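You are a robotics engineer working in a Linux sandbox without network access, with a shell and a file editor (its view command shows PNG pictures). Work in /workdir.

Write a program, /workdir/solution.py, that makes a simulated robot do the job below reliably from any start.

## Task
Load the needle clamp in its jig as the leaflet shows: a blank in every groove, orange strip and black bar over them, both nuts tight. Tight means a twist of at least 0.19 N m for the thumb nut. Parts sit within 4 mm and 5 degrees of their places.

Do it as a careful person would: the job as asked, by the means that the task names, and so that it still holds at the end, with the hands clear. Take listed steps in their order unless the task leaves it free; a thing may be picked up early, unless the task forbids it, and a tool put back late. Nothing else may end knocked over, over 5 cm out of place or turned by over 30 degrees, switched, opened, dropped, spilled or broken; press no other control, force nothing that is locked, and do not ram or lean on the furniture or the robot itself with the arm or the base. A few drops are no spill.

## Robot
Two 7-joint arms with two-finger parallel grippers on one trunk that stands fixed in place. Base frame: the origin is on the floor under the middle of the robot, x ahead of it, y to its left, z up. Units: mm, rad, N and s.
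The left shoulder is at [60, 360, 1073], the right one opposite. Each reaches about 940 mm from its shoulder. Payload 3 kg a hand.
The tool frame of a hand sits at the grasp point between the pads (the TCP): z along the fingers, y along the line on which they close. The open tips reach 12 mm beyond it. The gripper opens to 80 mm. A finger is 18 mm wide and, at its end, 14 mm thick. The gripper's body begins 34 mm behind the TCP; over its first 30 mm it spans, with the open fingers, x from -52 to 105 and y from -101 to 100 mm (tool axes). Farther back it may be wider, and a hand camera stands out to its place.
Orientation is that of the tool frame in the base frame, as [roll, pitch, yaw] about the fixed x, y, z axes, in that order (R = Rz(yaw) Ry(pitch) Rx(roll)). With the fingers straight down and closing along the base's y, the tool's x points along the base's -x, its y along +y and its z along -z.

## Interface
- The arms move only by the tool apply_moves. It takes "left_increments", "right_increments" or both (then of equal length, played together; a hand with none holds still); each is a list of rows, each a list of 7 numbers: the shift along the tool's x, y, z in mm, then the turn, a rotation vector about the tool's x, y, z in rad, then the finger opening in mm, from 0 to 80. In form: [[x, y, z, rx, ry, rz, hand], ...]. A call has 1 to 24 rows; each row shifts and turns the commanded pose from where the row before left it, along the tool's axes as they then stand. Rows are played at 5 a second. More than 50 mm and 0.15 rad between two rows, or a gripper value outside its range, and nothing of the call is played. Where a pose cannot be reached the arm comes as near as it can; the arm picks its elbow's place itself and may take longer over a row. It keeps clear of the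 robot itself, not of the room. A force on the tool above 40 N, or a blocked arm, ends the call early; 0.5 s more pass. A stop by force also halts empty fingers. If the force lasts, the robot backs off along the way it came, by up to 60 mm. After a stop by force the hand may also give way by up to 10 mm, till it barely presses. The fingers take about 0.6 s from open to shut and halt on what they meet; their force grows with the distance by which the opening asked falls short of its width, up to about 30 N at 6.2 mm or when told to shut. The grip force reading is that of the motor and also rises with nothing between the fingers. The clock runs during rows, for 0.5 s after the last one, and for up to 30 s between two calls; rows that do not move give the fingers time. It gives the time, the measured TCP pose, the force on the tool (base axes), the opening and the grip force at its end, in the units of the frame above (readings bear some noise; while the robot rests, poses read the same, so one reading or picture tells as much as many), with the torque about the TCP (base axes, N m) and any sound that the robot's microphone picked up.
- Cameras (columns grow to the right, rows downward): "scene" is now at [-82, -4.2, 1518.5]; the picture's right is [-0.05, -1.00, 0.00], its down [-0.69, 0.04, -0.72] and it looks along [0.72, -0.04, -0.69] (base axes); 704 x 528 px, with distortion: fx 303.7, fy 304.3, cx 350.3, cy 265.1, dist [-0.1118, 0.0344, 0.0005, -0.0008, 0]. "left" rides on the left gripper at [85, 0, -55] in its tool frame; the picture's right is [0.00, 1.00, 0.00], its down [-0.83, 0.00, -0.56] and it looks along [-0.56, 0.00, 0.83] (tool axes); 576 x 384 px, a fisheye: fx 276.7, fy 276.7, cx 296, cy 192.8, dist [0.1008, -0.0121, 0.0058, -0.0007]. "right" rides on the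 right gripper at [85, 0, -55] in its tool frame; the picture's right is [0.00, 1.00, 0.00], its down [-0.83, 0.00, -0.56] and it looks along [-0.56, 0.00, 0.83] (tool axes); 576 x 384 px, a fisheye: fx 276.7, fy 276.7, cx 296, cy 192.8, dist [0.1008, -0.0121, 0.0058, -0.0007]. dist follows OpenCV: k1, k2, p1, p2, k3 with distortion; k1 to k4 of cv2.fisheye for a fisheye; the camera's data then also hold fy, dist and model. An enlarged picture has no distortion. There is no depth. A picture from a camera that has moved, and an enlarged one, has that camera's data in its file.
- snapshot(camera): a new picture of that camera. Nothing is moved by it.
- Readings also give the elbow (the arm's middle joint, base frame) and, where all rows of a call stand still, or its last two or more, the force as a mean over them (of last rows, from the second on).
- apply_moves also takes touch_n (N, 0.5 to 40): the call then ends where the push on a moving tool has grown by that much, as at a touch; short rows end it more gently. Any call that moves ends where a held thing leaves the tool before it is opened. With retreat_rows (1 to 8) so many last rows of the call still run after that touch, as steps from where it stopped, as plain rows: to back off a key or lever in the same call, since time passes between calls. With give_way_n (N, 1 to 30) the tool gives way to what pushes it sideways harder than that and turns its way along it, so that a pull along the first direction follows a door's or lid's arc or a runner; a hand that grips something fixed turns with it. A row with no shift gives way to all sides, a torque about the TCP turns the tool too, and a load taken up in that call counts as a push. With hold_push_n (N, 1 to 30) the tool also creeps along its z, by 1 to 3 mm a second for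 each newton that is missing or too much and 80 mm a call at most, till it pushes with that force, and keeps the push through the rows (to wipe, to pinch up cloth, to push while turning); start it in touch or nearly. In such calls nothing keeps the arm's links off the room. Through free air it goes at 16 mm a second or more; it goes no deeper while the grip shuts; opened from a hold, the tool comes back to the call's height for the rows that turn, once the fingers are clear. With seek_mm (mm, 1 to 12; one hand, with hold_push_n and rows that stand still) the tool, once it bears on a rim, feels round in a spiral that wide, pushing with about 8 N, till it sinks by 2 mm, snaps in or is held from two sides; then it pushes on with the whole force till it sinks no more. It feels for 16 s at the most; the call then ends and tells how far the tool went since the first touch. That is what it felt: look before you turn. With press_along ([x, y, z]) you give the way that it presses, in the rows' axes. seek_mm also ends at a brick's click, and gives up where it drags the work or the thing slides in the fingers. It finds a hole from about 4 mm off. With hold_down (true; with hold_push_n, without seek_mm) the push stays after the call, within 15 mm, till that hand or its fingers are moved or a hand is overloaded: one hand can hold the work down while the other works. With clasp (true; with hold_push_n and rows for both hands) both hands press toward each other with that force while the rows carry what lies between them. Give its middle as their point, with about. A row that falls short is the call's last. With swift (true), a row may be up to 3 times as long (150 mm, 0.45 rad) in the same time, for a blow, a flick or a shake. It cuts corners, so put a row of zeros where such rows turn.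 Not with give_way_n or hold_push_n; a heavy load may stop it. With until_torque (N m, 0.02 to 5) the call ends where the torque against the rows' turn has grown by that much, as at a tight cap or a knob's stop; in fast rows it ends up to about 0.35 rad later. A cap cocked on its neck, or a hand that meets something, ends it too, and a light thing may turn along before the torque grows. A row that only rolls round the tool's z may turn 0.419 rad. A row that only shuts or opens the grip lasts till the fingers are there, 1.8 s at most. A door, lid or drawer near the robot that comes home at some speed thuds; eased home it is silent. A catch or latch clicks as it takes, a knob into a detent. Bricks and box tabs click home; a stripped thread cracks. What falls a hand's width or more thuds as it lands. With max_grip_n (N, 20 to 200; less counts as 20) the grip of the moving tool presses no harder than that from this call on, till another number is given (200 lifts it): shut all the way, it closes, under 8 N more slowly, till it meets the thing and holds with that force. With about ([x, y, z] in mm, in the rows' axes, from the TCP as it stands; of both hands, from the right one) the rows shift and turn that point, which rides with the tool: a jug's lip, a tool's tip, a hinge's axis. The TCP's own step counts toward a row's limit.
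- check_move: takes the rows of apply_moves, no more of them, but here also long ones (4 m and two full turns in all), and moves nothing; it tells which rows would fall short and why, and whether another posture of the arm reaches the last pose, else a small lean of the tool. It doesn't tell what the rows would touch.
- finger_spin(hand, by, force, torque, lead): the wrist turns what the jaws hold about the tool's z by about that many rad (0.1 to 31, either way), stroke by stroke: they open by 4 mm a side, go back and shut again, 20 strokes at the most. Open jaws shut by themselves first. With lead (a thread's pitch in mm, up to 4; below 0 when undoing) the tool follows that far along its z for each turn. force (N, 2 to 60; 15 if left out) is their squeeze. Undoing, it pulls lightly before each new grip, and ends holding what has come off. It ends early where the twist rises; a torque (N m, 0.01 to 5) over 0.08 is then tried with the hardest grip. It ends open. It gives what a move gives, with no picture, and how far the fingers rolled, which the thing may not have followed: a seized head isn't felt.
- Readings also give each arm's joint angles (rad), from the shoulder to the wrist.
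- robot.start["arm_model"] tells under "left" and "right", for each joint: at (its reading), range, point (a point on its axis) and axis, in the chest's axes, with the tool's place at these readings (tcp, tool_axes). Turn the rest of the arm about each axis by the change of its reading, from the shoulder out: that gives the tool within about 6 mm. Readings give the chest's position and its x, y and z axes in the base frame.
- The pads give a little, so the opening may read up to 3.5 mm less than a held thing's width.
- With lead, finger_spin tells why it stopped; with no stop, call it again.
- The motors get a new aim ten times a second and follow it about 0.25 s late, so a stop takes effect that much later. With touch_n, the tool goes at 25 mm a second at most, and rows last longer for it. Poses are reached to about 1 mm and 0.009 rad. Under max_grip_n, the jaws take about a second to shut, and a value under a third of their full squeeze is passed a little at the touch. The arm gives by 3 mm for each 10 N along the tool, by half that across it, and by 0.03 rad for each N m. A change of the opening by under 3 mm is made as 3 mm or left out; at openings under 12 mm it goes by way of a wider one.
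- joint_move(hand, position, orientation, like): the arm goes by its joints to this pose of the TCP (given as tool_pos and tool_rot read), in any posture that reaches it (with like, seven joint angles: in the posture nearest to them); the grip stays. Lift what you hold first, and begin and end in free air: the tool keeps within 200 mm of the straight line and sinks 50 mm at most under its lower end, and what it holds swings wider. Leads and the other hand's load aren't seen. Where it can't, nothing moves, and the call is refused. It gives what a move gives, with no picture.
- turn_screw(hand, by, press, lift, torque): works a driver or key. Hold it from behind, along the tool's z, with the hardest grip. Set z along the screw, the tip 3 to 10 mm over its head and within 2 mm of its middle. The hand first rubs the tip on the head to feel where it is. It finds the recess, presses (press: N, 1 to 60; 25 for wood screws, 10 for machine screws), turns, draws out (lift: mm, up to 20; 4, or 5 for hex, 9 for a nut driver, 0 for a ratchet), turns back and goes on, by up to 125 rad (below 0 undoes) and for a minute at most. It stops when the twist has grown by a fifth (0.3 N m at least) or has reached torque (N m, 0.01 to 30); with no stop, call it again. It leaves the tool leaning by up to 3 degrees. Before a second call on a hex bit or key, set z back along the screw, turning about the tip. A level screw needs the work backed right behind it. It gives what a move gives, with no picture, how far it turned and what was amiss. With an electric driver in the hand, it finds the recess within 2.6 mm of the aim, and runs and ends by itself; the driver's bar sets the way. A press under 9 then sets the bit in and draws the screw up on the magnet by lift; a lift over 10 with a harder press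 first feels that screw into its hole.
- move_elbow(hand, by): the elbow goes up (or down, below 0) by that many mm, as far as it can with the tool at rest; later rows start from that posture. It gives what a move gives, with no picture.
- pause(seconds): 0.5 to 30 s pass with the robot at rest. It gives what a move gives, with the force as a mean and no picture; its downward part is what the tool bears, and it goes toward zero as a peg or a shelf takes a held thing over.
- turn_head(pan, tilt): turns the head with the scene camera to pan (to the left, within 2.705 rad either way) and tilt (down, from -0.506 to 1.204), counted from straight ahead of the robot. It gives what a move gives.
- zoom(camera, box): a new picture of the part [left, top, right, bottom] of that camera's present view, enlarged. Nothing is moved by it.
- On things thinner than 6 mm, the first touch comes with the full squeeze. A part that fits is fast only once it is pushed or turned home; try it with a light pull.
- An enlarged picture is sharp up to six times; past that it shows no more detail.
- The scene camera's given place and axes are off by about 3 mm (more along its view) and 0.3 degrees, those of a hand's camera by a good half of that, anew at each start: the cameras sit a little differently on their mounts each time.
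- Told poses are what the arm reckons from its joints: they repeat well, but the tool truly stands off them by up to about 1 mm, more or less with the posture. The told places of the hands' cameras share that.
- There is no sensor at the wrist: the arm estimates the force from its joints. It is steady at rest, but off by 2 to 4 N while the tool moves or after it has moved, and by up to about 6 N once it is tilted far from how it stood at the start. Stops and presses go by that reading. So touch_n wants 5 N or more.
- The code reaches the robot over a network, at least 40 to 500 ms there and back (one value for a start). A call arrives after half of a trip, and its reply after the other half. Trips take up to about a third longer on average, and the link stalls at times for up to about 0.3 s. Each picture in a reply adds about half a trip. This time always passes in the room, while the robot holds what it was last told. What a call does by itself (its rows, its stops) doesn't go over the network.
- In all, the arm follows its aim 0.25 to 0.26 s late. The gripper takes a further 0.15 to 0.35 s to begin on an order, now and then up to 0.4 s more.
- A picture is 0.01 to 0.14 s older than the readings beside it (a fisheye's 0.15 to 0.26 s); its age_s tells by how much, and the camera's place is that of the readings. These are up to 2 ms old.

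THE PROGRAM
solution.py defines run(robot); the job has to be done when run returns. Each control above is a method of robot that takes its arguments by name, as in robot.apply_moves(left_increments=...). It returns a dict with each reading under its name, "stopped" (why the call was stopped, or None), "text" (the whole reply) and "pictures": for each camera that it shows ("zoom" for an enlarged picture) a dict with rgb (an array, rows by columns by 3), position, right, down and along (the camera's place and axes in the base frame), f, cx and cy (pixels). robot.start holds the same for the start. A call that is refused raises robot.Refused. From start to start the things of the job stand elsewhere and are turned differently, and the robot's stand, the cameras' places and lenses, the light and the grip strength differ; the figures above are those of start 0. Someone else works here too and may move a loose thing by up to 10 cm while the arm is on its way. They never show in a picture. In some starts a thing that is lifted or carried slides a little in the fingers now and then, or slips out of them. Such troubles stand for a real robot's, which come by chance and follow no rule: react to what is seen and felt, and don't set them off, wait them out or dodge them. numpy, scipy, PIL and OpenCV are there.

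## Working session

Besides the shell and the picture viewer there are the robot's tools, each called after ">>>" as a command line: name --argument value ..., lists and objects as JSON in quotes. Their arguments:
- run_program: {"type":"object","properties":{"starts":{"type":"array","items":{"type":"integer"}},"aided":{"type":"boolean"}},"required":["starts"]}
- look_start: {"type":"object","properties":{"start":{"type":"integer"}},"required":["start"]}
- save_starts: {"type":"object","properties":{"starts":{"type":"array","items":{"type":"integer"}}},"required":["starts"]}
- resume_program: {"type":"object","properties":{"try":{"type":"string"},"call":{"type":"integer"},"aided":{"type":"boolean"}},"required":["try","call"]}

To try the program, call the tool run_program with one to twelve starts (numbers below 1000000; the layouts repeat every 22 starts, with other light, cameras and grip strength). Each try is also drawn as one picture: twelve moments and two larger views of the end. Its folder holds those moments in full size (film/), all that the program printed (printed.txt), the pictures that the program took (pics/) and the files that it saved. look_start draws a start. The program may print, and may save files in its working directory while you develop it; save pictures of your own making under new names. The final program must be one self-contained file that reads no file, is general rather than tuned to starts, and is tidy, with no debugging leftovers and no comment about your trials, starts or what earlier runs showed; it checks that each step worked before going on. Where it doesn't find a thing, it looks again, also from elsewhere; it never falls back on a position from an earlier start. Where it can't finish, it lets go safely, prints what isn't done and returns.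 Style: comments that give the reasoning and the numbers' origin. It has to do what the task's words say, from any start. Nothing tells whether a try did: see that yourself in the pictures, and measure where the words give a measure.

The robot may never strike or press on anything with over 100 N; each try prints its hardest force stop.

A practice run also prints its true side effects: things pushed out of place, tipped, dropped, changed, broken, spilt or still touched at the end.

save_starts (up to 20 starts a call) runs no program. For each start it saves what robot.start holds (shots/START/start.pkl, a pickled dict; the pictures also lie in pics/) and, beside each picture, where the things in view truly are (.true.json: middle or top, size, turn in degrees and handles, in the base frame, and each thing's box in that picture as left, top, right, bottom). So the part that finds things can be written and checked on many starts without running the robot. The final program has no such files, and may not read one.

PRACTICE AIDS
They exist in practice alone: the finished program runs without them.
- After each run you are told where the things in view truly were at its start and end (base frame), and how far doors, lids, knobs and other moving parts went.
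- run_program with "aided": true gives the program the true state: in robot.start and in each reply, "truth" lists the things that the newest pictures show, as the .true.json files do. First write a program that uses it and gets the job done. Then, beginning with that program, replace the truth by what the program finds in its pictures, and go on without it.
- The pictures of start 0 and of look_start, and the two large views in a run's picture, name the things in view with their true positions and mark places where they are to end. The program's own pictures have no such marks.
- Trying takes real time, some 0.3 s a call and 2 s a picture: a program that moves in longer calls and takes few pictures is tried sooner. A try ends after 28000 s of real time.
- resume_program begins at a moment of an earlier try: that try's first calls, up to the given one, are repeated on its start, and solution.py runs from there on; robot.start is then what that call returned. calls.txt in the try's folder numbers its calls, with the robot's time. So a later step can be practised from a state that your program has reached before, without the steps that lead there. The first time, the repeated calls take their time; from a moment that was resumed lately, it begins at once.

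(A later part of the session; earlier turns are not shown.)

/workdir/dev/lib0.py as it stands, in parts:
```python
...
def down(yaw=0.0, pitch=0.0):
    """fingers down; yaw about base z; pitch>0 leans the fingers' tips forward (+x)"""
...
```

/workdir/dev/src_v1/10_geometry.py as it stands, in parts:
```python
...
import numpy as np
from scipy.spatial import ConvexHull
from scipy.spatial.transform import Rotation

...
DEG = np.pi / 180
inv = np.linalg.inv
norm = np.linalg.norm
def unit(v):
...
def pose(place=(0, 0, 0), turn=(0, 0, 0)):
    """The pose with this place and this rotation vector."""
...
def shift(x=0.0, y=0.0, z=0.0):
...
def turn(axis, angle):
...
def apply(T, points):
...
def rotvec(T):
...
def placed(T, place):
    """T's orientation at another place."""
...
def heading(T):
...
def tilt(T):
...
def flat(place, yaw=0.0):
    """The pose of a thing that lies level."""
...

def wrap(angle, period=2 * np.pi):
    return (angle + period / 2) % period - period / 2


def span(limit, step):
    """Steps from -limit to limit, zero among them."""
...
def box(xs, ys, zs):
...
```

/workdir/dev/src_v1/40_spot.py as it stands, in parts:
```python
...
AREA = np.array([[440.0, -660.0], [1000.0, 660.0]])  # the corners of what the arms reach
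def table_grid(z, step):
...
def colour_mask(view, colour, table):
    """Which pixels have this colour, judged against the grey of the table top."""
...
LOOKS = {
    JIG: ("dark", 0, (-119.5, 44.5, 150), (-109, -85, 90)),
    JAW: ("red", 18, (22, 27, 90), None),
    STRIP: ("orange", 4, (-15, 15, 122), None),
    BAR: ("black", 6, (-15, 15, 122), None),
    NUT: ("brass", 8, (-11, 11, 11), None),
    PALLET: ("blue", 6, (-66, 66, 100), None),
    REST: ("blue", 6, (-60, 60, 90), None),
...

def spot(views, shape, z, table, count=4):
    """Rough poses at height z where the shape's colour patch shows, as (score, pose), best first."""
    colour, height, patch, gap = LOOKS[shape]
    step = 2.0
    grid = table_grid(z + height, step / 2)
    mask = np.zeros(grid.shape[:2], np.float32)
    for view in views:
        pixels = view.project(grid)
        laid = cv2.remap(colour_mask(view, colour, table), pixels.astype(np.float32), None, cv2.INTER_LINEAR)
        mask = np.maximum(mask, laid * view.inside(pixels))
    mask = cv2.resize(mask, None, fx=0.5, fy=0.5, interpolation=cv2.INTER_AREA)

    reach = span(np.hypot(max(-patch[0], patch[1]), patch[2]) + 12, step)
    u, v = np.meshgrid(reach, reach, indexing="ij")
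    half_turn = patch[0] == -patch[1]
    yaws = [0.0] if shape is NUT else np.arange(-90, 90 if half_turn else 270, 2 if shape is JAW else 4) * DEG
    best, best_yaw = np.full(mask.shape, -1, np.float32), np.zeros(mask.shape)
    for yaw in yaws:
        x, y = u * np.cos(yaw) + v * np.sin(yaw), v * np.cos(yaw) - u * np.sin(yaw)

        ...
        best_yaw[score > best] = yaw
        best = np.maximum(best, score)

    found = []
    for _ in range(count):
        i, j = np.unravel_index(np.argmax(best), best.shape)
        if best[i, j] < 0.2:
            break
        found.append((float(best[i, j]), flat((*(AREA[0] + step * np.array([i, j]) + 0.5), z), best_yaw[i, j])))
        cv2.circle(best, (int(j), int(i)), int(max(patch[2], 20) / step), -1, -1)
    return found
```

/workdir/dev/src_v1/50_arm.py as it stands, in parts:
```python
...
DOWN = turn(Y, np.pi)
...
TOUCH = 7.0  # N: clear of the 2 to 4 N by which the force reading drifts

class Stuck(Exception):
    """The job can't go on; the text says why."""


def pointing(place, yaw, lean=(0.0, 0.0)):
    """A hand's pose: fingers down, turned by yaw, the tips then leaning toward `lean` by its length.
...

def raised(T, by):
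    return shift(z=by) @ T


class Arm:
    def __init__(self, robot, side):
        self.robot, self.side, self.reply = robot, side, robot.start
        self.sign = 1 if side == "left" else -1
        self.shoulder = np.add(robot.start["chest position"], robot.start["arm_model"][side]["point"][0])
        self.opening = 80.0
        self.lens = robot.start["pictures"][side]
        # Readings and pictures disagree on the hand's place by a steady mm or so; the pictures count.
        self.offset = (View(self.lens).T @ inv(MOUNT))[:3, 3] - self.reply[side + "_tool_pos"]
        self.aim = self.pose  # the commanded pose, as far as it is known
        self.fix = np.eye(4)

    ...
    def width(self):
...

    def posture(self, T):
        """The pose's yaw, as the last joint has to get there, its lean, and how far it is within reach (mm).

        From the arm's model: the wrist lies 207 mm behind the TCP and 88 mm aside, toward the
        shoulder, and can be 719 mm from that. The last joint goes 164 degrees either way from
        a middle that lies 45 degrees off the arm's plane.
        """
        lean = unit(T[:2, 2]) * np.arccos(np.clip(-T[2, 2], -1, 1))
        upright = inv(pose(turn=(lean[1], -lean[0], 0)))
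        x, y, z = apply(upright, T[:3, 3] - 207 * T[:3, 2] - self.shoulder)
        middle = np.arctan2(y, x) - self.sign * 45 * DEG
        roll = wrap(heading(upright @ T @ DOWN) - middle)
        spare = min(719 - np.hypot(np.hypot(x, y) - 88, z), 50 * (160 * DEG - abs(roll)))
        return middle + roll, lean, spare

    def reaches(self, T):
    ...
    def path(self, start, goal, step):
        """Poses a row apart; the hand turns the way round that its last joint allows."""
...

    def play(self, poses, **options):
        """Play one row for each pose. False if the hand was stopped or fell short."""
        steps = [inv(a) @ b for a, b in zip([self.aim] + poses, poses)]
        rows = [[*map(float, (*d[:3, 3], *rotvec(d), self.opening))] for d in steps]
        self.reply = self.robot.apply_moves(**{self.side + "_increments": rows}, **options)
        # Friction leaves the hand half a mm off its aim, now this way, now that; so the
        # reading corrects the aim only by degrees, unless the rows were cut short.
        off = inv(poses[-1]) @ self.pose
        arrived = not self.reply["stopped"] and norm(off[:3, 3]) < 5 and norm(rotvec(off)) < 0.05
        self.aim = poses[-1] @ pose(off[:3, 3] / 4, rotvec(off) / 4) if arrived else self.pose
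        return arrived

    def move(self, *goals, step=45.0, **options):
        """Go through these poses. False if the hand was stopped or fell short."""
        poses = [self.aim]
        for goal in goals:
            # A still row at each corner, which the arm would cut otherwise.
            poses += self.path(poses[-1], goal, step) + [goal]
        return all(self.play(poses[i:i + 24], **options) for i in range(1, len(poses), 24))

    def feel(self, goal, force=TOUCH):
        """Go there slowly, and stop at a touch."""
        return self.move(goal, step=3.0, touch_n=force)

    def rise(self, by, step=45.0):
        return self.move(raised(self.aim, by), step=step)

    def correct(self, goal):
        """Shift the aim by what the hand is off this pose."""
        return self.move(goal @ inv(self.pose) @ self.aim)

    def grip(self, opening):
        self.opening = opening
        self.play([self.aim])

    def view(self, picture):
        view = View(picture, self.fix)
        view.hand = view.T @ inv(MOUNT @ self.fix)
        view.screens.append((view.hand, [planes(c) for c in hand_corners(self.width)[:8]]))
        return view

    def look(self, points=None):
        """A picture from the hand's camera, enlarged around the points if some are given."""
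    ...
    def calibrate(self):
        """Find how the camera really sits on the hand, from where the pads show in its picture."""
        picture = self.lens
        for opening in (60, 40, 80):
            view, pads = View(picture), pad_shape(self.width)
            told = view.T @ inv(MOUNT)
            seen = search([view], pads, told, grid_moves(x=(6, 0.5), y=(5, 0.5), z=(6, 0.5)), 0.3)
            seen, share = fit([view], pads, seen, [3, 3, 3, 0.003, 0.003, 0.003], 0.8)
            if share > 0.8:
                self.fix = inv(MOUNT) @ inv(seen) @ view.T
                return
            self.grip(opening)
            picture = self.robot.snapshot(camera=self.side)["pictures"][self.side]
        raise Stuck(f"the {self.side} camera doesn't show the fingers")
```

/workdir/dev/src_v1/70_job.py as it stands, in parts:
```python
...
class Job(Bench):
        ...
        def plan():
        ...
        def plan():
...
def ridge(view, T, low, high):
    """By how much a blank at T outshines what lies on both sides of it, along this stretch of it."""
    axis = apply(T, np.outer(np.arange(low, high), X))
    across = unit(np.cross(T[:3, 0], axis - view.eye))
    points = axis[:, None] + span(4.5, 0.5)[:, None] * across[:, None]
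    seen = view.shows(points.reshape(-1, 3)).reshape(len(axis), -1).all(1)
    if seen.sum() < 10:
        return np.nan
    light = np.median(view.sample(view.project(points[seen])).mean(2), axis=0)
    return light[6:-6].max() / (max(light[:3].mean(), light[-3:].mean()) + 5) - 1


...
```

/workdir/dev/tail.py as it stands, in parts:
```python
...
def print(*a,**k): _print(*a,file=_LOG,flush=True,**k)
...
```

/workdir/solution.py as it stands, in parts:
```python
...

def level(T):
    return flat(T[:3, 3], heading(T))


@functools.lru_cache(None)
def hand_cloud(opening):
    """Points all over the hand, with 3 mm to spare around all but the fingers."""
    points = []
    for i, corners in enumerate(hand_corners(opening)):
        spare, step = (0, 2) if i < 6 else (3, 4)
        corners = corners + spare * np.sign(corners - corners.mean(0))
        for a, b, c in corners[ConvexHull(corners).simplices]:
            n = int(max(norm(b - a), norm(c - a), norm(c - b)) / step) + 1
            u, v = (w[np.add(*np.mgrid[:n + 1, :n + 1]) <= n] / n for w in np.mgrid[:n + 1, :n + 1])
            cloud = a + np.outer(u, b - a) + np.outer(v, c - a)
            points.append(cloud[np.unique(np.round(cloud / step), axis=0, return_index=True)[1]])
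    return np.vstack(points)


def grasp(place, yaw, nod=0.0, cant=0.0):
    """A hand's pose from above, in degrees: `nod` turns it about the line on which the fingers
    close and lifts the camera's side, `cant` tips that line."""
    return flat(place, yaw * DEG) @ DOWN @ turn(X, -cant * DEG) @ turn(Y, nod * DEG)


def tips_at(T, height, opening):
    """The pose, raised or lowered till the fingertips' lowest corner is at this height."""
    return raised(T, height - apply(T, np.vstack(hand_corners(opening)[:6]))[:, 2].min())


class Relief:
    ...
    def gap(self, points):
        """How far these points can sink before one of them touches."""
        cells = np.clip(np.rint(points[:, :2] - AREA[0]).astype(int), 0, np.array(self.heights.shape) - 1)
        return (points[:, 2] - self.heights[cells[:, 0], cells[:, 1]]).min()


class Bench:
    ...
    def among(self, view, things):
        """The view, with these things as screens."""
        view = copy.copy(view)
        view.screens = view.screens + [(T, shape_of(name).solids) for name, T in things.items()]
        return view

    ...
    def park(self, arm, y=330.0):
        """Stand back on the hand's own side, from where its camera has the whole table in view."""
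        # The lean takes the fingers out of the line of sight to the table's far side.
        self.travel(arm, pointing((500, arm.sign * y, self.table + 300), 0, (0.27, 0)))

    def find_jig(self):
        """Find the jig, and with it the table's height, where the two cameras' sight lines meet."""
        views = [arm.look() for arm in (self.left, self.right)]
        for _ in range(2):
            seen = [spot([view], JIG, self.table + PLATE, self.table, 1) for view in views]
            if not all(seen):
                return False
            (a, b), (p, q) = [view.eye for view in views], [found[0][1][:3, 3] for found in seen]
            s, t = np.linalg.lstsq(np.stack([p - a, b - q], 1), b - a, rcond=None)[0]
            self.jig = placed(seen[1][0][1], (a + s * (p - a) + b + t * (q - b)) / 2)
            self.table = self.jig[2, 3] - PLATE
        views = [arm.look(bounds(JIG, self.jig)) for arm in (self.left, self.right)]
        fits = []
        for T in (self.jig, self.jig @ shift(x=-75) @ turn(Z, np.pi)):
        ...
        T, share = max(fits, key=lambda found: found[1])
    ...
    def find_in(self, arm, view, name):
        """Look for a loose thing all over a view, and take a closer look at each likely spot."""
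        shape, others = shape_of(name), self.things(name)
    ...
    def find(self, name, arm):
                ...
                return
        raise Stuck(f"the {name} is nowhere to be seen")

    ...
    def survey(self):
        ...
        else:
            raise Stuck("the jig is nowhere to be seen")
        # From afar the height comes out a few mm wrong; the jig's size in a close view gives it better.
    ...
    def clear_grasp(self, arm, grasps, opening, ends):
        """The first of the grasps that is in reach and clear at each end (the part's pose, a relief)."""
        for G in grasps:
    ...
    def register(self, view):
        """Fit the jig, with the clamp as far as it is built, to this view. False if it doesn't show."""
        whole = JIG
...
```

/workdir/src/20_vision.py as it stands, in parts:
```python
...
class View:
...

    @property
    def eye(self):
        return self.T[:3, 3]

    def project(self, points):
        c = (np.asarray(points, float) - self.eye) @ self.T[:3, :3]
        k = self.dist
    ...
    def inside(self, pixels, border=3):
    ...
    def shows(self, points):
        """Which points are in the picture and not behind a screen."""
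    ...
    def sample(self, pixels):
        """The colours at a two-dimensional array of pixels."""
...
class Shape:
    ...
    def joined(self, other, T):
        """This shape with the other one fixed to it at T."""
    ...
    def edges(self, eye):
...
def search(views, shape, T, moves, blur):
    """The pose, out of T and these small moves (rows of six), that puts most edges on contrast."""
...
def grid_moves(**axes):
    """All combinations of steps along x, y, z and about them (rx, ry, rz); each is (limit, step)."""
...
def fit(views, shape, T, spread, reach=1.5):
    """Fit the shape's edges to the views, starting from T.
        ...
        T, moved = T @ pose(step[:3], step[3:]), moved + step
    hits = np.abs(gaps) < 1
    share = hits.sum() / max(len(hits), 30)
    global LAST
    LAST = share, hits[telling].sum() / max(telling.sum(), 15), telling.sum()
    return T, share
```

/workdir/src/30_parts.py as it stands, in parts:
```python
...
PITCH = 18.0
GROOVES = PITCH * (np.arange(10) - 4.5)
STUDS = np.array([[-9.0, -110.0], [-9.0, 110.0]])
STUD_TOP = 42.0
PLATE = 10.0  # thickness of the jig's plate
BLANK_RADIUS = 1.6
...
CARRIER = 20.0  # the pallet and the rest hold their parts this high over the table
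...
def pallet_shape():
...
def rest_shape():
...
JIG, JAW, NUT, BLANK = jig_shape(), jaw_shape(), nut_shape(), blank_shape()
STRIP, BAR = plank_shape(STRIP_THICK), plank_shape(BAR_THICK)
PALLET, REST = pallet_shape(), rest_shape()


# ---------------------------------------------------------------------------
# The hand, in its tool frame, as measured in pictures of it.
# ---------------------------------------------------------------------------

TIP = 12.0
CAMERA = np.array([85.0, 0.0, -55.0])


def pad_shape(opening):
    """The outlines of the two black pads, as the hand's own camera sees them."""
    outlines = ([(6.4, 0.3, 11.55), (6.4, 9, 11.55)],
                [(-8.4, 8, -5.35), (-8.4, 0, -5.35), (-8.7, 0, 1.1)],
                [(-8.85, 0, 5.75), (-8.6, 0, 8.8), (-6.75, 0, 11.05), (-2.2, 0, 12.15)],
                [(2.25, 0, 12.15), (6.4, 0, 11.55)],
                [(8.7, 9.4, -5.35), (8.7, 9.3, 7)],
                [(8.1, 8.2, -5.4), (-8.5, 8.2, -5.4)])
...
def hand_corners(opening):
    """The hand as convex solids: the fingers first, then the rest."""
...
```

```bash
cd /workdir && python - <<'EOF'
p='src/20_vision.py'; s=open(p).read()
i=s.index('    hits = np.abs(gaps) < 1\n')
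s=s[:i]+'''    hits = np.abs(gaps) < 1
    share = hits.sum() / max(len(hits), 30)
    if shape.ends and telling.sum() >= 15:
        # Long edges and rows of teeth match just as well a tooth further on, so the ends have to
        # show too. They are short and rounded, and get a tenth for free.
        share = min(share, hits[telling].mean() + 0.1)
    return T, share


'''
open(p,'w').write(s)

p='src/10_geometry.py'; s=open(p).read()
s=s.replace("from scipy.spatial import ConvexHull\n","from scipy.optimize import linprog\nfrom scipy.spatial import ConvexHull\n")
s=s.replace('''def wrap(angle''','''def level(T):
    return flat(T[:3, 3], heading(T))


def raised(T, by):
    return shift(z=by) @ T


def unrolled(T, up=Z):
    """T, rolled about its x axis till its z axis points up as far as it can."""
    return T @ turn(X, np.arctan2(-T[:3, 1] @ up, T[:3, 2] @ up))


def wrap(angle''')
open(p,'w').write(s)

p='src/50_arm.py'; s=open(p).read()
s=s.replace('''class Stuck(Exception):
    """The job can't go on; the text says why."""
''','''class Mishap(Exception):
    """A step went wrong and is worth another try; the text says what happened."""


class Stuck(Exception):
    """The job can't go on; the text says why."""
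''')
s=s.replace('''def raised(T, by):
    return shift(z=by) @ T


''','')
s=s.replace('''        self.opening = 80.0
        self.lens''','''        self.opening, self.closed = 80.0, False  # how wide the fingers stand unless they are shut
        self.load = None  # the name of what they hold
        self.held = self.source = None  # its pose in the tool's frame, and the pose it was taken from
        self.lens''')
s=s.replace('''    def posture(self, T):''','''    @property
    def holds(self):
        """Whether the load is still there: without it the fingers shut. The thinnest, a blank, reads 1.7 mm."""
        return self.load is not None and self.width > width_of(self.load) / 4

    def posture(self, T):''')
i=s.index('    def play(self'); j=s.index('    def view(self')
s=s[:i]+'''    def play(self, poses, **options):
        """Play one row for each pose. True if they ended early, at a touch that was asked for."""
        steps = [inv(a) @ b for a, b in zip([self.aim] + poses, poses)]
        rows = [[*map(float, (*d[:3, 3], *rotvec(d), 0 if self.closed else self.opening))] for d in steps]
        self.reply = self.robot.apply_moves(**{self.side + "_increments": rows}, **options)
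        stopped = self.reply["stopped"]
        # Friction leaves the hand half a mm off its aim, now this way, now that; so the
        # reading corrects the aim only by degrees, unless the rows were cut short.
        off = inv(poses[-1]) @ self.pose
        arrived = not stopped and norm(off[:3, 3]) < 5 and norm(rotvec(off)) < 0.05
        self.aim = poses[-1] @ pose(off[:3, 3] / 4, rotvec(off) / 4) if arrived else self.pose
        if self.load and not self.holds:
            raise Mishap(f"the {self.load} slipped out of the {self.side} hand")
        if not (arrived or stopped and "touch_n" in options):
            raise Mishap(f"the {self.side} hand didn't get where it was sent ({stopped or 'it fell short'})")
        return not arrived

    def move(self, *goals, step=45.0, **options):
        """Go through these poses. True if that ended early, at a touch that was asked for."""
        poses = [self.aim]
        for goal in goals:
            # A still row at each corner, which the arm would cut otherwise.
            poses += self.path(poses[-1], goal, step) + [goal]
        return any(self.play(poses[i:i + 24], **options) for i in range(1, len(poses), 24))

    def feel(self, goal, force=TOUCH):
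        """Go there slowly, and stop at a touch. True if there was one."""
        # At 7.5 mm a second the arm's lag takes it 2 mm further, which adds some 13 N at the worst.
        return self.move(goal, step=1.5, touch_n=force)

    def rise(self, by, step=45.0):
        self.move(raised(self.aim, by), step=step)

    def correct(self, goal):
        """Shift the aim by what the hand is off this pose."""
        self.move(goal @ inv(self.pose) @ self.aim)

    def shut(self):
        self.closed = True
        self.play([self.aim])

    def open(self, opening=None):
        self.opening, self.closed, self.load = opening or self.opening, False, None
        self.play([self.aim])

    def spin(self, by):
        """Turn the nut between the fingers, stroke by stroke. True if it turned hard."""
        # The thread is M6, of 1 mm pitch. Short of 0.3 N m, the twist is lost in the reading's scatter.
        self.load = None
        self.reply = self.robot.finger_spin(hand=self.side, by=float(by), lead=float(np.sign(by)), torque=0.3)
        self.aim, self.closed = self.pose, False
        return bool(self.reply["stopped"])

    def twist(self, readings):
        """The torque on the hand about the upright, as a mean: one reading scatters by 0.04 N m."""
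        replies = [self.reply] + [self.robot.pause(seconds=0.5) for _ in range(readings - 1)]
        return np.mean([reply[self.side + "_ft_torque"][2] for reply in replies])

'''+s[j:]
s=s.replace("            self.grip(opening)\n","            self.open(opening)\n")
s=s.rstrip()+'\n\n\n'
open(p,'w').write(s)

p='src/30_parts.py'; s=open(p).read()
s=s.replace('''PALLET, REST = pallet_shape(), rest_shape()
''','''PALLET, REST = pallet_shape(), rest_shape()
SHAPES = {"jig": JIG, "jaw": JAW, "strip": STRIP, "bar": BAR, "nut": NUT, "blank": BLANK,
          "pallet": PALLET, "rest": REST}


def shape_of(name):
    """A thing's name begins with its kind."""
    return SHAPES[name.split()[0]]


def bounds(name, T=np.eye(4)):
    return apply(T, np.vstack(shape_of(name).corners))


def width_of(name):
    """The width at which the fingers take a part: its lesser one."""
    return np.ptp(bounds(name)[:, :2], axis=0).min()
''')
open(p,'w').write(s)
EOF
cat > src/60_bench.py <<'EOF'
# ---------------------------------------------------------------------------
# Fitting things where they lie, and the room that is left for a hand.
# ---------------------------------------------------------------------------

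FOUND = 0.55  # the share of its edges that a part has to show; a right fit has 0.65 to 1
SURE = 0.75  # a share that a wrong fit doesn't get
LEVEL = 1.2 * DEG  # a part that lies on anything else by one end is tilted by more


def refine(views, shape, T, slack, rise=1.0):
    """Fit a part that lies within `slack` mm of T and about `rise` mm of its height."""
    swing = 1e-6 if shape is NUT else slack / norm(shape.points[:, :2], axis=1).max()
    moves = grid_moves(x=(slack, slack / 8), y=(slack, slack / 8), z=(rise, max(rise / 2, 1)), rz=(swing, swing / 6))
    T = search(views, shape, T, moves, slack / 10)
    # A level part may seem tilted by as much as the camera is, some 0.2 degrees.
    lean = 0.004 if tilt(T) < LEVEL else 0.04
    return fit(views, shape, T, [slack, slack, rise, lean, lean, swing], max(1.2, slack / 6))


def refine_blank(view, T, slack=5):
    """Fit a blank that lies on T's line, within `slack` mm along it."""
    T = search([view], BLANK, T, grid_moves(x=(slack, 0.5), y=(1, 0.5)), 0.3)
    return fit([view], BLANK, T, [2, 0.7, 0.3, 0, 0.003, 0.01], 0.8)


def gleam(view, T, low, high):
    """By how much a blank at T outshines what lies on both sides of it, along this stretch of it."""
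    axis = apply(T, np.outer(np.arange(low, high), X))
    across = unit(np.cross(T[:3, 0], axis - view.eye))
    points = axis[:, None] + span(4.5, 0.5)[:, None] * across[:, None]
    seen = view.shows(points.reshape(-1, 3)).reshape(len(axis), -1).all(1)
    if seen.sum() < 10:
        return 0.0
    light = np.median(view.sample(view.project(points[seen])).mean(2), axis=0)
    return light[6:-6].max() / (max(light[:3].mean(), light[-3:].mean()) + 5) - 1


GLEAMS = 0.4  # over the dark jig or the blue pallet a blank gives 0.8 or more, an empty place under 0


@functools.lru_cache(None)
def hand_cloud(opening):
    """Points all over the hand, with 3 mm to spare around all but the fingers."""
    points = []
    for i, corners in enumerate(hand_corners(opening)):
        spare, step = (0, 2) if i < 6 else (3, 4)
        corners = corners + spare * np.sign(corners - corners.mean(0))
        for a, b, c in corners[ConvexHull(corners).simplices]:
            n = int(max(norm(b - a), norm(c - a), norm(c - b)) / step) + 1
            u, v = (w[np.add(*np.mgrid[:n + 1, :n + 1]) <= n] / n for w in np.mgrid[:n + 1, :n + 1])
            cloud = a + np.outer(u, b - a) + np.outer(v, c - a)
            points.append(cloud[np.unique(np.round(cloud / step), axis=0, return_index=True)[1]])
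    return np.vstack(points)


def grasp(place, yaw, nod=0.0, cant=0.0):
    """A hand's pose from above, in degrees: `nod` turns it about the line on which the fingers
    close and lifts the camera's side, `cant` tips that line."""
    return flat(place, yaw * DEG) @ DOWN @ turn(X, -cant * DEG) @ turn(Y, nod * DEG)


def tips_at(T, height, opening):
    """The pose, raised or lowered till the fingertips' lowest corner is at this height."""
    return raised(T, height - apply(T, np.vstack(hand_corners(opening)[:6]))[:, 2].min())


def underside(name):
    """Points, 2 mm apart, on which a thing can rest."""
    low, high = bounds(name).min(0), bounds(name).max(0)
    points = box(span(high[0] - BLANK_RADIUS, 2), span(high[1] - BLANK_RADIUS, 2), [low[2]])
    if shape_of(name) is NUT:  # it stands on its boss
        return box(span(4, 2), span(4, 2), [0])
    if shape_of(name) is BLANK:
        return points * (1, 0, 1)
    if shape_of(name) in (STRIP, BAR):  # a stud under a hole doesn't carry them
        return points[norm(np.abs(points[:, :2]) - (0, STUDS[1, 1]), axis=1) > 6]
    return points


class Relief:
    """The height of what stands on the table, mm by mm, widened by a margin (or narrowed, below 0)."""

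    def __init__(self, table, things, margin=2):
        self.heights = np.full(np.ptp(AREA, axis=0).astype(int), table, np.float32)
        for name, T in things.items():
            for corners in shape_of(name).corners:
                outline = cv2.convexHull(np.rint(apply(T, corners)[:, :2] - AREA[0]).astype(np.int32))
                x, y, wide, long = cv2.boundingRect(outline)
                mask = cv2.fillConvexPoly(np.zeros((long, wide), np.uint8), outline - (x, y), 1)
                points = np.argwhere(mask.T) + (x, y) + AREA[0]
                top = apply(T, Z * corners[:, 2].max())
                cells = self.cells(points)
                self.heights[cells] = np.maximum(self.heights[cells], top[2] - (points - top[:2]) @ T[:2, 2] / T[2, 2])
        disc = cv2.getStructuringElement(cv2.MORPH_ELLIPSE, (2 * abs(margin) + 1,) * 2)
        self.heights = (cv2.dilate if margin > 0 else cv2.erode)(self.heights, disc)

    def cells(self, points):
        return tuple(np.clip(np.rint(points[:, :2] - AREA[0]).astype(int), 0, np.array(self.heights.shape) - 1).T)

    def gap(self, points):
        """How far these points can sink before one of them touches."""
        return (points[:, 2] - self.heights[self.cells(points)]).min()

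    def settle(self, name, T, eye):
        """The pose in which a thing rests, its middle as low as can be, on the line of sight to T."""
        points, sight = underside(name), T[:3, 3] - eye
        rows = np.column_stack([np.ones(len(points)), points[:, :2], -points[:, :2]])
        for _ in range(3):
            needed = self.heights[self.cells(apply(level(T), points))] - points[:, 2]
            # The unknowns are its height and its slopes up and down; a slope costs a little.
            z, *slopes = linprog([1, 2, 2, 2, 2], -rows, -needed).x
            along_x, along_y = np.arctan(np.subtract(slopes[:2], slopes[2:]))
            T = flat(eye + sight * (z - eye[2]) / sight[2], heading(T)) @ turn(Y, -along_x) @ turn(X, along_y)
        return T


# ---------------------------------------------------------------------------
# What is where, and how a hand gets there.
# ---------------------------------------------------------------------------

TRIES = 6


class Bench:
    """Knows the things on the table, finds them anew, and picks them up and puts them down."""

    def __init__(self, robot):
        self.robot = robot
        self.left, self.right = Arm(robot, "left"), Arm(robot, "right")
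        self.table = 750.0  # a usual height, until it is measured
        self.jig = None
        self.seated = {}  # poses in the jig's frame
        self.stock = {f"blank in slot {j}": shift(y=y, z=CARRIER + BLANK_RADIUS)  # poses in the pallet's frame
                      for j, y in enumerate(GROOVES)}
        self.loose = {}  # poses in the base frame
        self.missing = {}  # where things that have gone were last

    def things(self, *but):
        known = dict(self.loose)
        for base, parts in ((self.jig, {"jig": np.eye(4), **self.seated}), (self.loose.get("pallet"), self.stock)):
            if base is not None:
                known.update({name: base @ T for name, T in parts.items()})
        return {name: T for name, T in known.items() if name not in but}

    def among(self, view, things):
        """The view, with these things as screens."""
        view = copy.copy(view)
        view.screens = view.screens + [(T, shape_of(name).solids) for name, T in things.items()]
        return view

    def arms_for(self, place):
        """Both arms, the nearer one first."""
        return sorted((self.left, self.right), key=lambda arm: norm(place - arm.shoulder))

    # -- Moving about -------------------------------------------------------

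    def route(self, arm, goal):
        """Go up, across and down to a pose."""
        start = arm.aim
        ways = [start, goal]
        if abs(arm.posture(start)[0] - arm.posture(goal)[0]) > 0.7 and max(start[0, 3], goal[0, 3]) > 700:
            # A big turn is made where the camera can't swing into the leaflet behind the parts.
            middle = (start[:3, 3] + goal[:3, 3]) / 2
            middle[0] = min(start[0, 3], goal[0, 3], 700)
            ways = [start, placed(start, middle), placed(goal, middle), goal]
        points = np.vstack(hand_corners(arm.opening) + ([bounds(arm.load, arm.held)] if arm.load else []))
        hang = max(T[2, 3] - apply(T, points)[:, 2].min()
                   for a, b in zip(ways, ways[1:]) for T in [a] + arm.path(a, b, 45))
        # As a rule the tallest thing is a stud in the jig; 10 mm are kept over it.
        tops = [bounds(name, T)[:, 2].max() for name, T in self.things().items()]
        height = max(tops + [self.table + PLATE + STUD_TOP]) + 10 + hang
        ways = [raised(T, max(0, height - T[2, 3])) for T in ways] + [goal]
        arm.move(*[b for a, b in zip([start] + ways, ways) if not np.allclose(a, b)])

    def park(self, arm, y=330.0):
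        """Stand back on the hand's own side, from where its camera has the whole table in view."""
        # The lean takes the fingers out of the line of sight to the table's far side.
        goal = pointing((500, arm.sign * y, self.table + 300), 0, (0.27, 0))
        if norm(goal[:3, 3] - arm.aim[:3, 3]) > 15:
            self.route(arm, goal)

    def travel(self, arm, goal):
        """Go to a pose over the table, with the other hand out of the way."""
        self.park(self.left if arm is self.right else self.right)
        self.route(arm, goal)

    def overlook(self, arm, place):
        """A picture from straight above, which has a place on the table in its middle, clear of the fingers."""
        # The camera is 40 mm ahead of the TCP and has to stay short of the leaflet.
        x = min(place[0], self.jig[0, 3] + 60) - 88
        if not arm.load:
            arm.opening, arm.closed = 80.0, False
        self.travel(arm, grasp((x, place[1], self.table + 115), 180, 34))
        return arm.look()

    # -- Finding things -----------------------------------------------------

    def find_jig(self):
        """Find the jig, and with it the table's height, where the two cameras' sight lines meet."""
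        views = [arm.look() for arm in (self.left, self.right)]
        table = self.table
        for _ in range(2):
            seen = [spot(view, JIG, table + PLATE, table, 1) for view in views]
            if not all(seen):
                return False
            (a, b), (p, q) = [view.eye for view in views], [found[0][:3, 3] for found in seen]
            s, t = np.linalg.lstsq(np.stack([p - a, b - q], 1), b - a, rcond=None)[0]
            rough = placed(seen[1][0], (a + s * (p - a) + b + t * (q - b)) / 2)
            table = rough[2, 3] - PLATE
        views = [arm.look(bounds("jig", rough)) for arm in (self.left, self.right)]
        fits = []
        for T in (rough, rough @ shift(x=-75) @ turn(Z, np.pi)):  # its plate looks the same either way round
            T = search(views, JIG, T, grid_moves(x=(14, 2), y=(14, 2), z=(14, 2), rz=(0.06, 0.02)), 1.5)
            fits.append(fit(views, JIG, T, [5, 5, 5, 0.004, 0.004, 0.03], 2.5))
        T, share = max(fits, key=lambda found: found[1])
        if share > FOUND:
            self.jig, self.table = level(T), T[2, 3] - PLATE
        return share > FOUND

    def survey(self):
        for arm in (self.left, self.right):
            arm.calibrate()
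        for y in (250, 150, 380):
            for arm in (self.left, self.right):
                self.park(arm, y)
            if self.find_jig():
                break
        else:
            raise Stuck("the jig is nowhere to be seen")
        # From afar the height comes out a few mm wrong; the jig's size in a close view gives it better.
        T, share = refine([self.overlook(self.right, apply(self.jig, (-37, 0, 0)))], JIG, self.jig, 8, rise=5.0)
        if share < FOUND:
            raise Mishap("the jig is not where it seemed to be")
        self.jig, self.table = level(T), T[2, 3] - PLATE
        self.park(self.right)
        # What is missed here is looked for again when its turn comes.
        for arm, names in ((self.left, ["pallet"]), (self.right, ["jaw", "strip", "bar", "rest", "nut 0", "nut 1"])):
            view = arm.look()
            for name in names:
                self.find_in(arm, view, name)

    def pin_down(self, view, name, rough):
        """Fit a thing that was spotted here: level, or else leaning on whatever is under it."""
        shape, fits = shape_of(name), []
        ground = Relief(self.table, self.things(name), -1)
        # The jaw's red stop, by which it is spotted, is 24.5 mm off its middle.
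        ways = [rough, rough @ shift(x=49) @ turn(Z, np.pi)] if shape is JAW else [rough]
        for teeth_off, way in itertools.product((0, -1, 1, -2, 2) if shape.ends else [0], ways):
            T = way @ shift(y=teeth_off * PITCH)
            if tilt(T) < LEVEL:
                fits.append(refine([view], shape, T, 10, rise=0))
            for slack in (10, 5) if max([0] + [share for _, share in fits]) < SURE else ():
                T = ground.settle(name, T, view.eye)
                T, share = refine([view], shape, T, slack, rise=0 if tilt(T) < LEVEL else 3.0)
                fits.append((T, share))
            if max(share for _, share in fits) >= SURE:
                break
        return max(fits, key=lambda found: found[1])

    def find_in(self, arm, view, name):
        """Look for a loose thing all over a view, and take a closer look at each likely spot."""
        shape, others = shape_of(name), self.things(name)
        twins = [T[:3, 3] for other, T in others.items() if LOOKS[shape_of(other)][0] == LOOKS[shape][0]]
        for z in self.table + np.array([CARRIER, 0] if shape in (STRIP, BAR) else [0, CARRIER]):
            for rough in spot(view, shape, z, self.table, 3):
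                if any(norm(rough[:2, 3] - twin[:2]) < max(15, LOOKS[shape][2][2]) for twin in twins):
                    continue
                close = self.among(arm.look(bounds(name, rough)), others)
                T, share = self.pin_down(close, name, rough)
                if share > FOUND and close.shows(apply(T, shape.edges(apply(inv(T), close.eye))[0])).mean() > 0.6:
                    self.loose[name] = level(T) if tilt(T) < LEVEL else T
                    self.missing.pop(name, None)
                    return True
        return False

    def find(self, name):
        """See to it that a loose thing's pose is known: look where it was last, then from afar
        with either hand, then over each part of the table."""
        if name in self.loose:
            return
        if name in self.missing:
            place = self.missing[name][:3, 3]
            arm = self.arms_for(place)[0]
            if self.find_in(arm, self.overlook(arm, place), name):
                return
        for arm in (self.right, self.left):
            self.park(arm)
        for arm, y in itertools.product((self.right, self.left), (330, 130)):
            self.park(arm, y)
            if self.find_in(arm, arm.look(), name):
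                return
        for y, x in itertools.product((-300, 50, 400), (-190, 20)):
            place = apply(self.jig, (x, y, 0))
            arm = self.arms_for(place)[0]
            if self.find_in(arm, self.overlook(arm, place), name):
                return
        raise Stuck(f"the {name} is nowhere to be seen")

    def lift_all(self, by):
        """Each posture of an arm has its own mm of error in height, which all things share."""
        self.table, self.jig = self.table + by, raised(self.jig, by)
        self.loose = {name: raised(T, by) for name, T in self.loose.items()}

    def look_again(self, view, name):
        """Fit a loose thing to a new picture: someone may have moved it."""
        shape, was = shape_of(name), self.loose[name]
        T, share = refine([self.among(view, self.things(name))], shape, was, 8, rise=0 if shape is NUT else 2.5)
        if share < FOUND or abs(T[2, 3] - was[2, 3]) > 4:
            self.missing[name] = self.loose.pop(name)
            raise Mishap(f"the {name} is not where it was")
        if tilt(T) < LEVEL:
            self.lift_all(T[2, 3] - was[2, 3])
        self.loose[name] = level(T) if tilt(T) < LEVEL else T

    def register(self, view):
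        """Fit the jig, with the clamp as far as it is built, to this view."""
        whole = JIG
        for name in ("jaw", "strip", "bar"):
            if name in self.seated:
                whole = whole.joined(shape_of(name), self.seated[name])
        T, share = refine([self.among(view, self.loose)], whole, level(self.jig), 4, rise=3.0)
        if share < FOUND:
            raise Mishap("the jig doesn't show as it should")
        self.lift_all(T[2, 3] - self.jig[2, 3])
        self.jig = T

    # -- Picking up and putting down ----------------------------------------

    def clear_grasp(self, arm, grasps, opening, ends):
        """The first of the grasps that is in reach and clear at each end (the part's pose, a relief)."""
        for G in grasps:
            if all(arm.reaches(T @ G) and arm.reaches(raised(T @ G, 40)) for T, _ in ends) and \
                    all(relief.gap(apply(T @ G, hand_cloud(opening))) > 0.4 for T, relief in ends):
                return G
        return None

    def grab(self, arm, name, goal):
        """Feel down to this pose, shut the fingers, and check that they have the thing."""
        thing = self.loose[name]
        arm.move(tips_at(goal, max(bounds(name, thing)[:, 2].max(), goal[2, 3] - TIP) + 6, arm.opening))
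        if arm.feel(goal):
            # Up to 3 mm early it is the thing's support, which the tips mustn't press on as they shut.
            if arm.pose[2, 3] > goal[2, 3] + 3:
                raise Mishap(f"the fingers met something on their way to the {name}")
            arm.rise(0.6)
        arm.shut()
        # The pads give, so the reading may lie up to 3.5 mm under the width.
        if not max(width_of(name) - 4.5, 0.8) < arm.width < width_of(name) + 1.5:
            raise Mishap(f"the fingers didn't get the {name}")
        arm.load, arm.source, arm.held = name, self.loose.pop(name), inv(arm.pose) @ thing
        arm.held[1, 3] = 0  # the fingers have centred it
        arm.rise(12, step=4)

    def take(self, arm, name, opening, plan):
        """Pick a loose thing up; `plan` gives the grasp for the way that it is known to lie."""
        arm.opening, arm.closed = opening, False
        # From this high the camera has most of the thing in view.
        self.travel(arm, raised(self.loose[name] @ plan(), 45 if shape_of(name) is NUT else 75))
        self.look_again(arm.look(bounds(name, self.loose[name])), name)
        G = plan()
        self.grab(arm, name, self.loose[name] @ G)

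    def set_down(self, arm, T, above=10):
        """Carry the load to this pose, lower it till it touches, and let go."""
        name, goal = arm.load, T @ inv(arm.held)
        self.travel(arm, raised(goal, above))
        arm.feel(raised(goal, -2))
        self.loose[name] = T
        arm.open()
        arm.rise(45)

    def free_spot(self, name):
        """The place in front of the jig where a thing has most room around it, up to 45 mm."""
        bare = Relief(self.table, self.things(name))
        room = cv2.distanceTransform((bare.heights < self.table + 1).astype(np.uint8), cv2.DIST_L2, 5)
        spots = [flat((*apply(self.jig, (x, y, 0))[:2], self.table), heading(self.jig))
                 for y in (0, -65, 65, -130, 130, -195, 195, -260) for x in (-180, -225)]
        return max(spots, key=lambda T: min(room[bare.cells(apply(T, underside(name)))].min(), 45))

    def recover(self):
        """After a mishap: put back what is still held, note what was lost, and lift the hands clear."""
        for arm in (self.left, self.right):
            if arm.holds:
                # It may hang crooked, so it is lowered gently from higher up.
                arm.rise(30)
                self.set_down(arm, arm.source, above=35)
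            elif arm.load:
                self.missing[arm.load], arm.load = arm.pose @ arm.held, None
                arm.rise(40)
            elif arm.closed:
                arm.open()

    def persist(self, step, *args):
        """Do a step, and begin it anew after each mishap."""
        for _ in range(TRIES):
            try:
                self.recover()
                return step(*args)
            except (Mishap, self.robot.Refused) as mishap:
                trouble = str(mishap)
                print(f"Mishap: {trouble}.")
        raise Stuck(trouble)


EOF
python - <<'EOF'
p='/workdir/src/40_spot.py'; s=open(p).read()
s=s.replace('''def spot(views, shape, z, table, count=4):
    """Rough poses at height z where the shape's colour patch shows, as (score, pose), best first."""''','''def spot(view, shape, z, table, count):
    """Rough poses at height z where the shape's colour patch shows, the best first."""''')
s=s.replace('''    grid = table_grid(z + height, step / 2)
    mask = np.zeros(grid.shape[:2], np.float32)
    for view in views:
        pixels = view.project(grid)
        laid = cv2.remap(colour_mask(view, colour, table), pixels.astype(np.float32), None, cv2.INTER_LINEAR)
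        mask = np.maximum(mask, laid * view.inside(pixels))
    mask = cv2.resize(mask, None, fx=0.5, fy=0.5, interpolation=cv2.INTER_AREA)
''','''    pixels = view.project(table_grid(z + height, step / 2)).astype(np.float32)
    mask = cv2.remap(colour_mask(view, colour, table), pixels, None, cv2.INTER_LINEAR) * view.inside(pixels)
    mask = cv2.resize(mask, None, fx=0.5, fy=0.5, interpolation=cv2.INTER_AREA)
''')
s=s.replace("found.append((float(best[i, j]), flat((*(AREA[0] + step * np.array([i, j]) + 0.5), z), best_yaw[i, j])))","found.append(flat((*(AREA[0] + step * np.array([i, j]) + 0.5), z), best_yaw[i, j]))")
s=s.replace('''    PALLET: ("blue"''','''    BLANK: ("steel", 0, (-60, 60, 1.6), None),
    PALLET: ("blue"''')
open(p,'w').write(s.rstrip()+'\n\n\n')
EOF
grep -n "tips_at\|hand_corners" src/60_bench.py | head -20; sed -n '/install_jaw/,/install_strip/p' runs/017_start10/log.txt | grep -v "^   fit\|TEXT" | cut -c1-200 | head -40
```

```text
45:    for i, corners in enumerate(hand_corners(opening)):
62:def tips_at(T, height, opening):
64:    return raised(T, height - apply(T, np.vstack(hand_corners(opening)[:6]))[:, 2].min())
166:        points = np.vstack(hand_corners(arm.opening) + ([bounds(arm.load, arm.held)] if arm.load else []))
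340:        arm.move(tips_at(goal, max(bounds(name, thing)[:, 2].max(), goal[2, 3] - TIP) + 6, arm.opening))
== checkpoint install_jaw call 21 real 75 s
#22 t47 apply_ r rows18  -> [ 637.  -395.5  831.2] w63.1 g0 F[0.8 0.8 1.7]  q [-0.1  0.5 -0.   2.1  0.8  0.7  1. ]
#24 t49 apply_ r rows3  -> [ 634.9 -394.7  780.2] w63.1 g0 F[1.5 0.2 2.4]  q [-0.1  0.6 -0.   2.1  0.9  0.6  0.9]
#25 t52 apply_ r rows10 {'touch_n': 7.0} -> [ 635.4 -394.9  755.4] w63.1 g0 F[-0.1  0.8  2. ]  q [-0.1  0.7  0.   2.   0.9  0.6  0.9]
#26 t53 apply_ r rows1  -> [ 635.1 -394.6  755.4] w52.1 g41 F[0.4 1.3 1.8]  q [-0.1  0.7  0.   2.   0.9  0.6  0.9]
#27 t55 apply_ r rows5  -> [ 635.4 -393.9  767.9] w52.1 g40 F[-0.3  1.8 -3.6]  q [-0.1  0.6  0.   2.1  0.9  0.6  0.9]
#28 t59 apply_ r rows15  -> [816.8 -49.2 780.7] w52.1 g41 F[ 0.4 -0.5 -3.9]  q [0.3 1.3 0.  0.8 0.5 1.  1.6]
   off [0.1  0.35 0.55] [-7.53  0.1  14.02] [112.54 111.7   26.16]
#30 t61 apply_ r rows2  -> [816.7 -49.9 781.2] w52.1 g41 F[ 0.6 -0.2 -3.2]  q [0.3 1.3 0.  0.8 0.5 1.  1.6]
#31 t63 apply_ r rows7 {'touch_n': 9} -> [816.4 -49.5 765.7] w52.1 g41 F[-1.3  1.1  0.8]  q [0.3 1.3 0.  0.7 0.5 1.  1.6]
#32 t65 apply_ r rows1  -> [816.4 -49.6 765.9] w63.1 g0 F[1.  0.9 2.4]  q [0.3 1.3 0.  0.7 0.5 1.  1.6]
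#33 t66 apply_ r rows3  -> [817.  -49.7 834.8] w63.1 g0 F[ 1.5 -0.7  1.4]  q [0.3 1.2 0.  0.9 0.5 1.  1.6]
   seated off [-0.44 -0.24 -1.2 ] [-0.16 -0.04  0.1 ]
#35 t73 apply_ r rows24  -> [ 499.8 -189.7  937.5] w63.1 g0 F[1.3 1.8 0.5]  q [ 0.2 -0.1  0.2  2.6 -0.1  0.3  0.6]
#36 t75 apply_ r rows8  -> [ 499.9 -329.9 1039.7] w63.1 g0 F[1.4 2.  1.2]  q [ 0.1 -0.4 -0.1  2.7 -0.1  0.6  0.1]
== checkpoint load_blank_0 call 36 real 116 s
   grasp [-4.    0.    9.32] [  0. 166.   0.] 27
#37 t79 apply_ l rows12  -> [810.9 372.5 806.3] w10.3 g0 F[-0.1  0.7  1. ]  q [-0.4  1.   0.4  1.2  0.3  0.9 -0.7]
   stock [-0.03  0.11  0.36  0.51  0.44  0.44  0.48  0.67  0.94  1.2 ]
   grasp [-4.    0.    9.32] [  0. 166.   0.] 27
#39 t80 apply_ l rows2  -> [809.4 373.4 784.6] w10.3 g0 F[0.2 0.7 0.8]  q [-0.4  1.1  0.4  1.2  0.3  0.9 -0.7]
#40 t82 apply_ l rows6 {'touch_n': 7.0} -> [809.2 373.7 771.2] w10.3 g0 F[-1.7  0.7  0.7]  q [-0.4  1.1  0.4  1.2  0.3  0.9 -0.7]
   at pick [-0.46  0.2  -0.28]
#41 t84 apply_ l rows1  -> [809.  373.6 770.6] w1.5 g41 F[-1.2  1.2  1.3]  q [-0.4  1.1  0.4  1.2  0.3  0.9 -0.7]
#42 t88 apply_ l rows18  -> [ 771.4 -126.9  798.7] w1.5 g41 F[-0.5  0.9 -1.3]  q [0.5 1.3 0.1 0.8 0.2 0.6 0.5]
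   in hand [-0.54  0.01  0.  ] drop 2.4925700252313163
#44 t90 apply_ l rows2  -> [ 772.2 -127.   785.2] w1.5 g41 F[0.9 1.9 0.3]  q [0.5 1.3 0.1 0.8 0.2 0.6 0.5]
#45 t92 apply_ l rows6 {'touch_n': 7.0} -> [ 772.4 -127.6  772.5] w1.5 g41 F[0.4 0.6 3.6]  q [0.5 1.4 0.1 0.7 0.2 0.6 0.5]
   at place [ 0.28 -0.22  0.07]
#46 t94 apply_ l rows1  -> [ 772.4 -127.4  771.6] w7.2 g0 F[-0.4  0.8  1.5]  q [0.5 1.4 0.1 0.7 0.2 0.6 0.5]
#47 t95 apply_ l rows2  -> [ 772.1 -127.7  811.8] w7.2 g0 F[-0.3  1.3  0.5]  q [0.5 1.3 0.1 0.9 0.2 0.6 0.5]
   grooves [ 2.87 -0.13 -0.15 -0.2  -0.18 -0.12 -0.3    nan   nan   nan]
   seated [-0.26 -0.35 -0.04]
== checkpoint load_blank_1 call 48 real 141 s
   grasp [-4.    0.    9.32] [  0. 166.   0.] 27
#49 t100 apply_ l rows16  -> [801.  357.5 804.1] w10.3 g0 F[0.9 1.5 1.3]  q [-0.4  1.   0.4  1.3  0.3  0.9 -0.7]
   stock [-0.03 -0.32  0.45  0.47  0.43  0.49  0.64  1.02  1.09 -0.09]
   grasp [-4.    0.    9.32] [  0. 166.   0.] 27
#51 t102 apply_ l rows2  -> [803.3 356.2 784.3] w10.3 g0 F[-0.3  1.2  0.5]  q [-0.4  1.1  0.4  1.3  0.3  0.9 -0.7]
#52 t104 apply_ l rows6 {'touch_n': 7.0} -> [803.9 356.5 770.6] w10.3 g0 F[-0.2  2.1  0.3]  q [-0.4  1.1  0.4  1.3  0.3  0.9 -0.7]
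```

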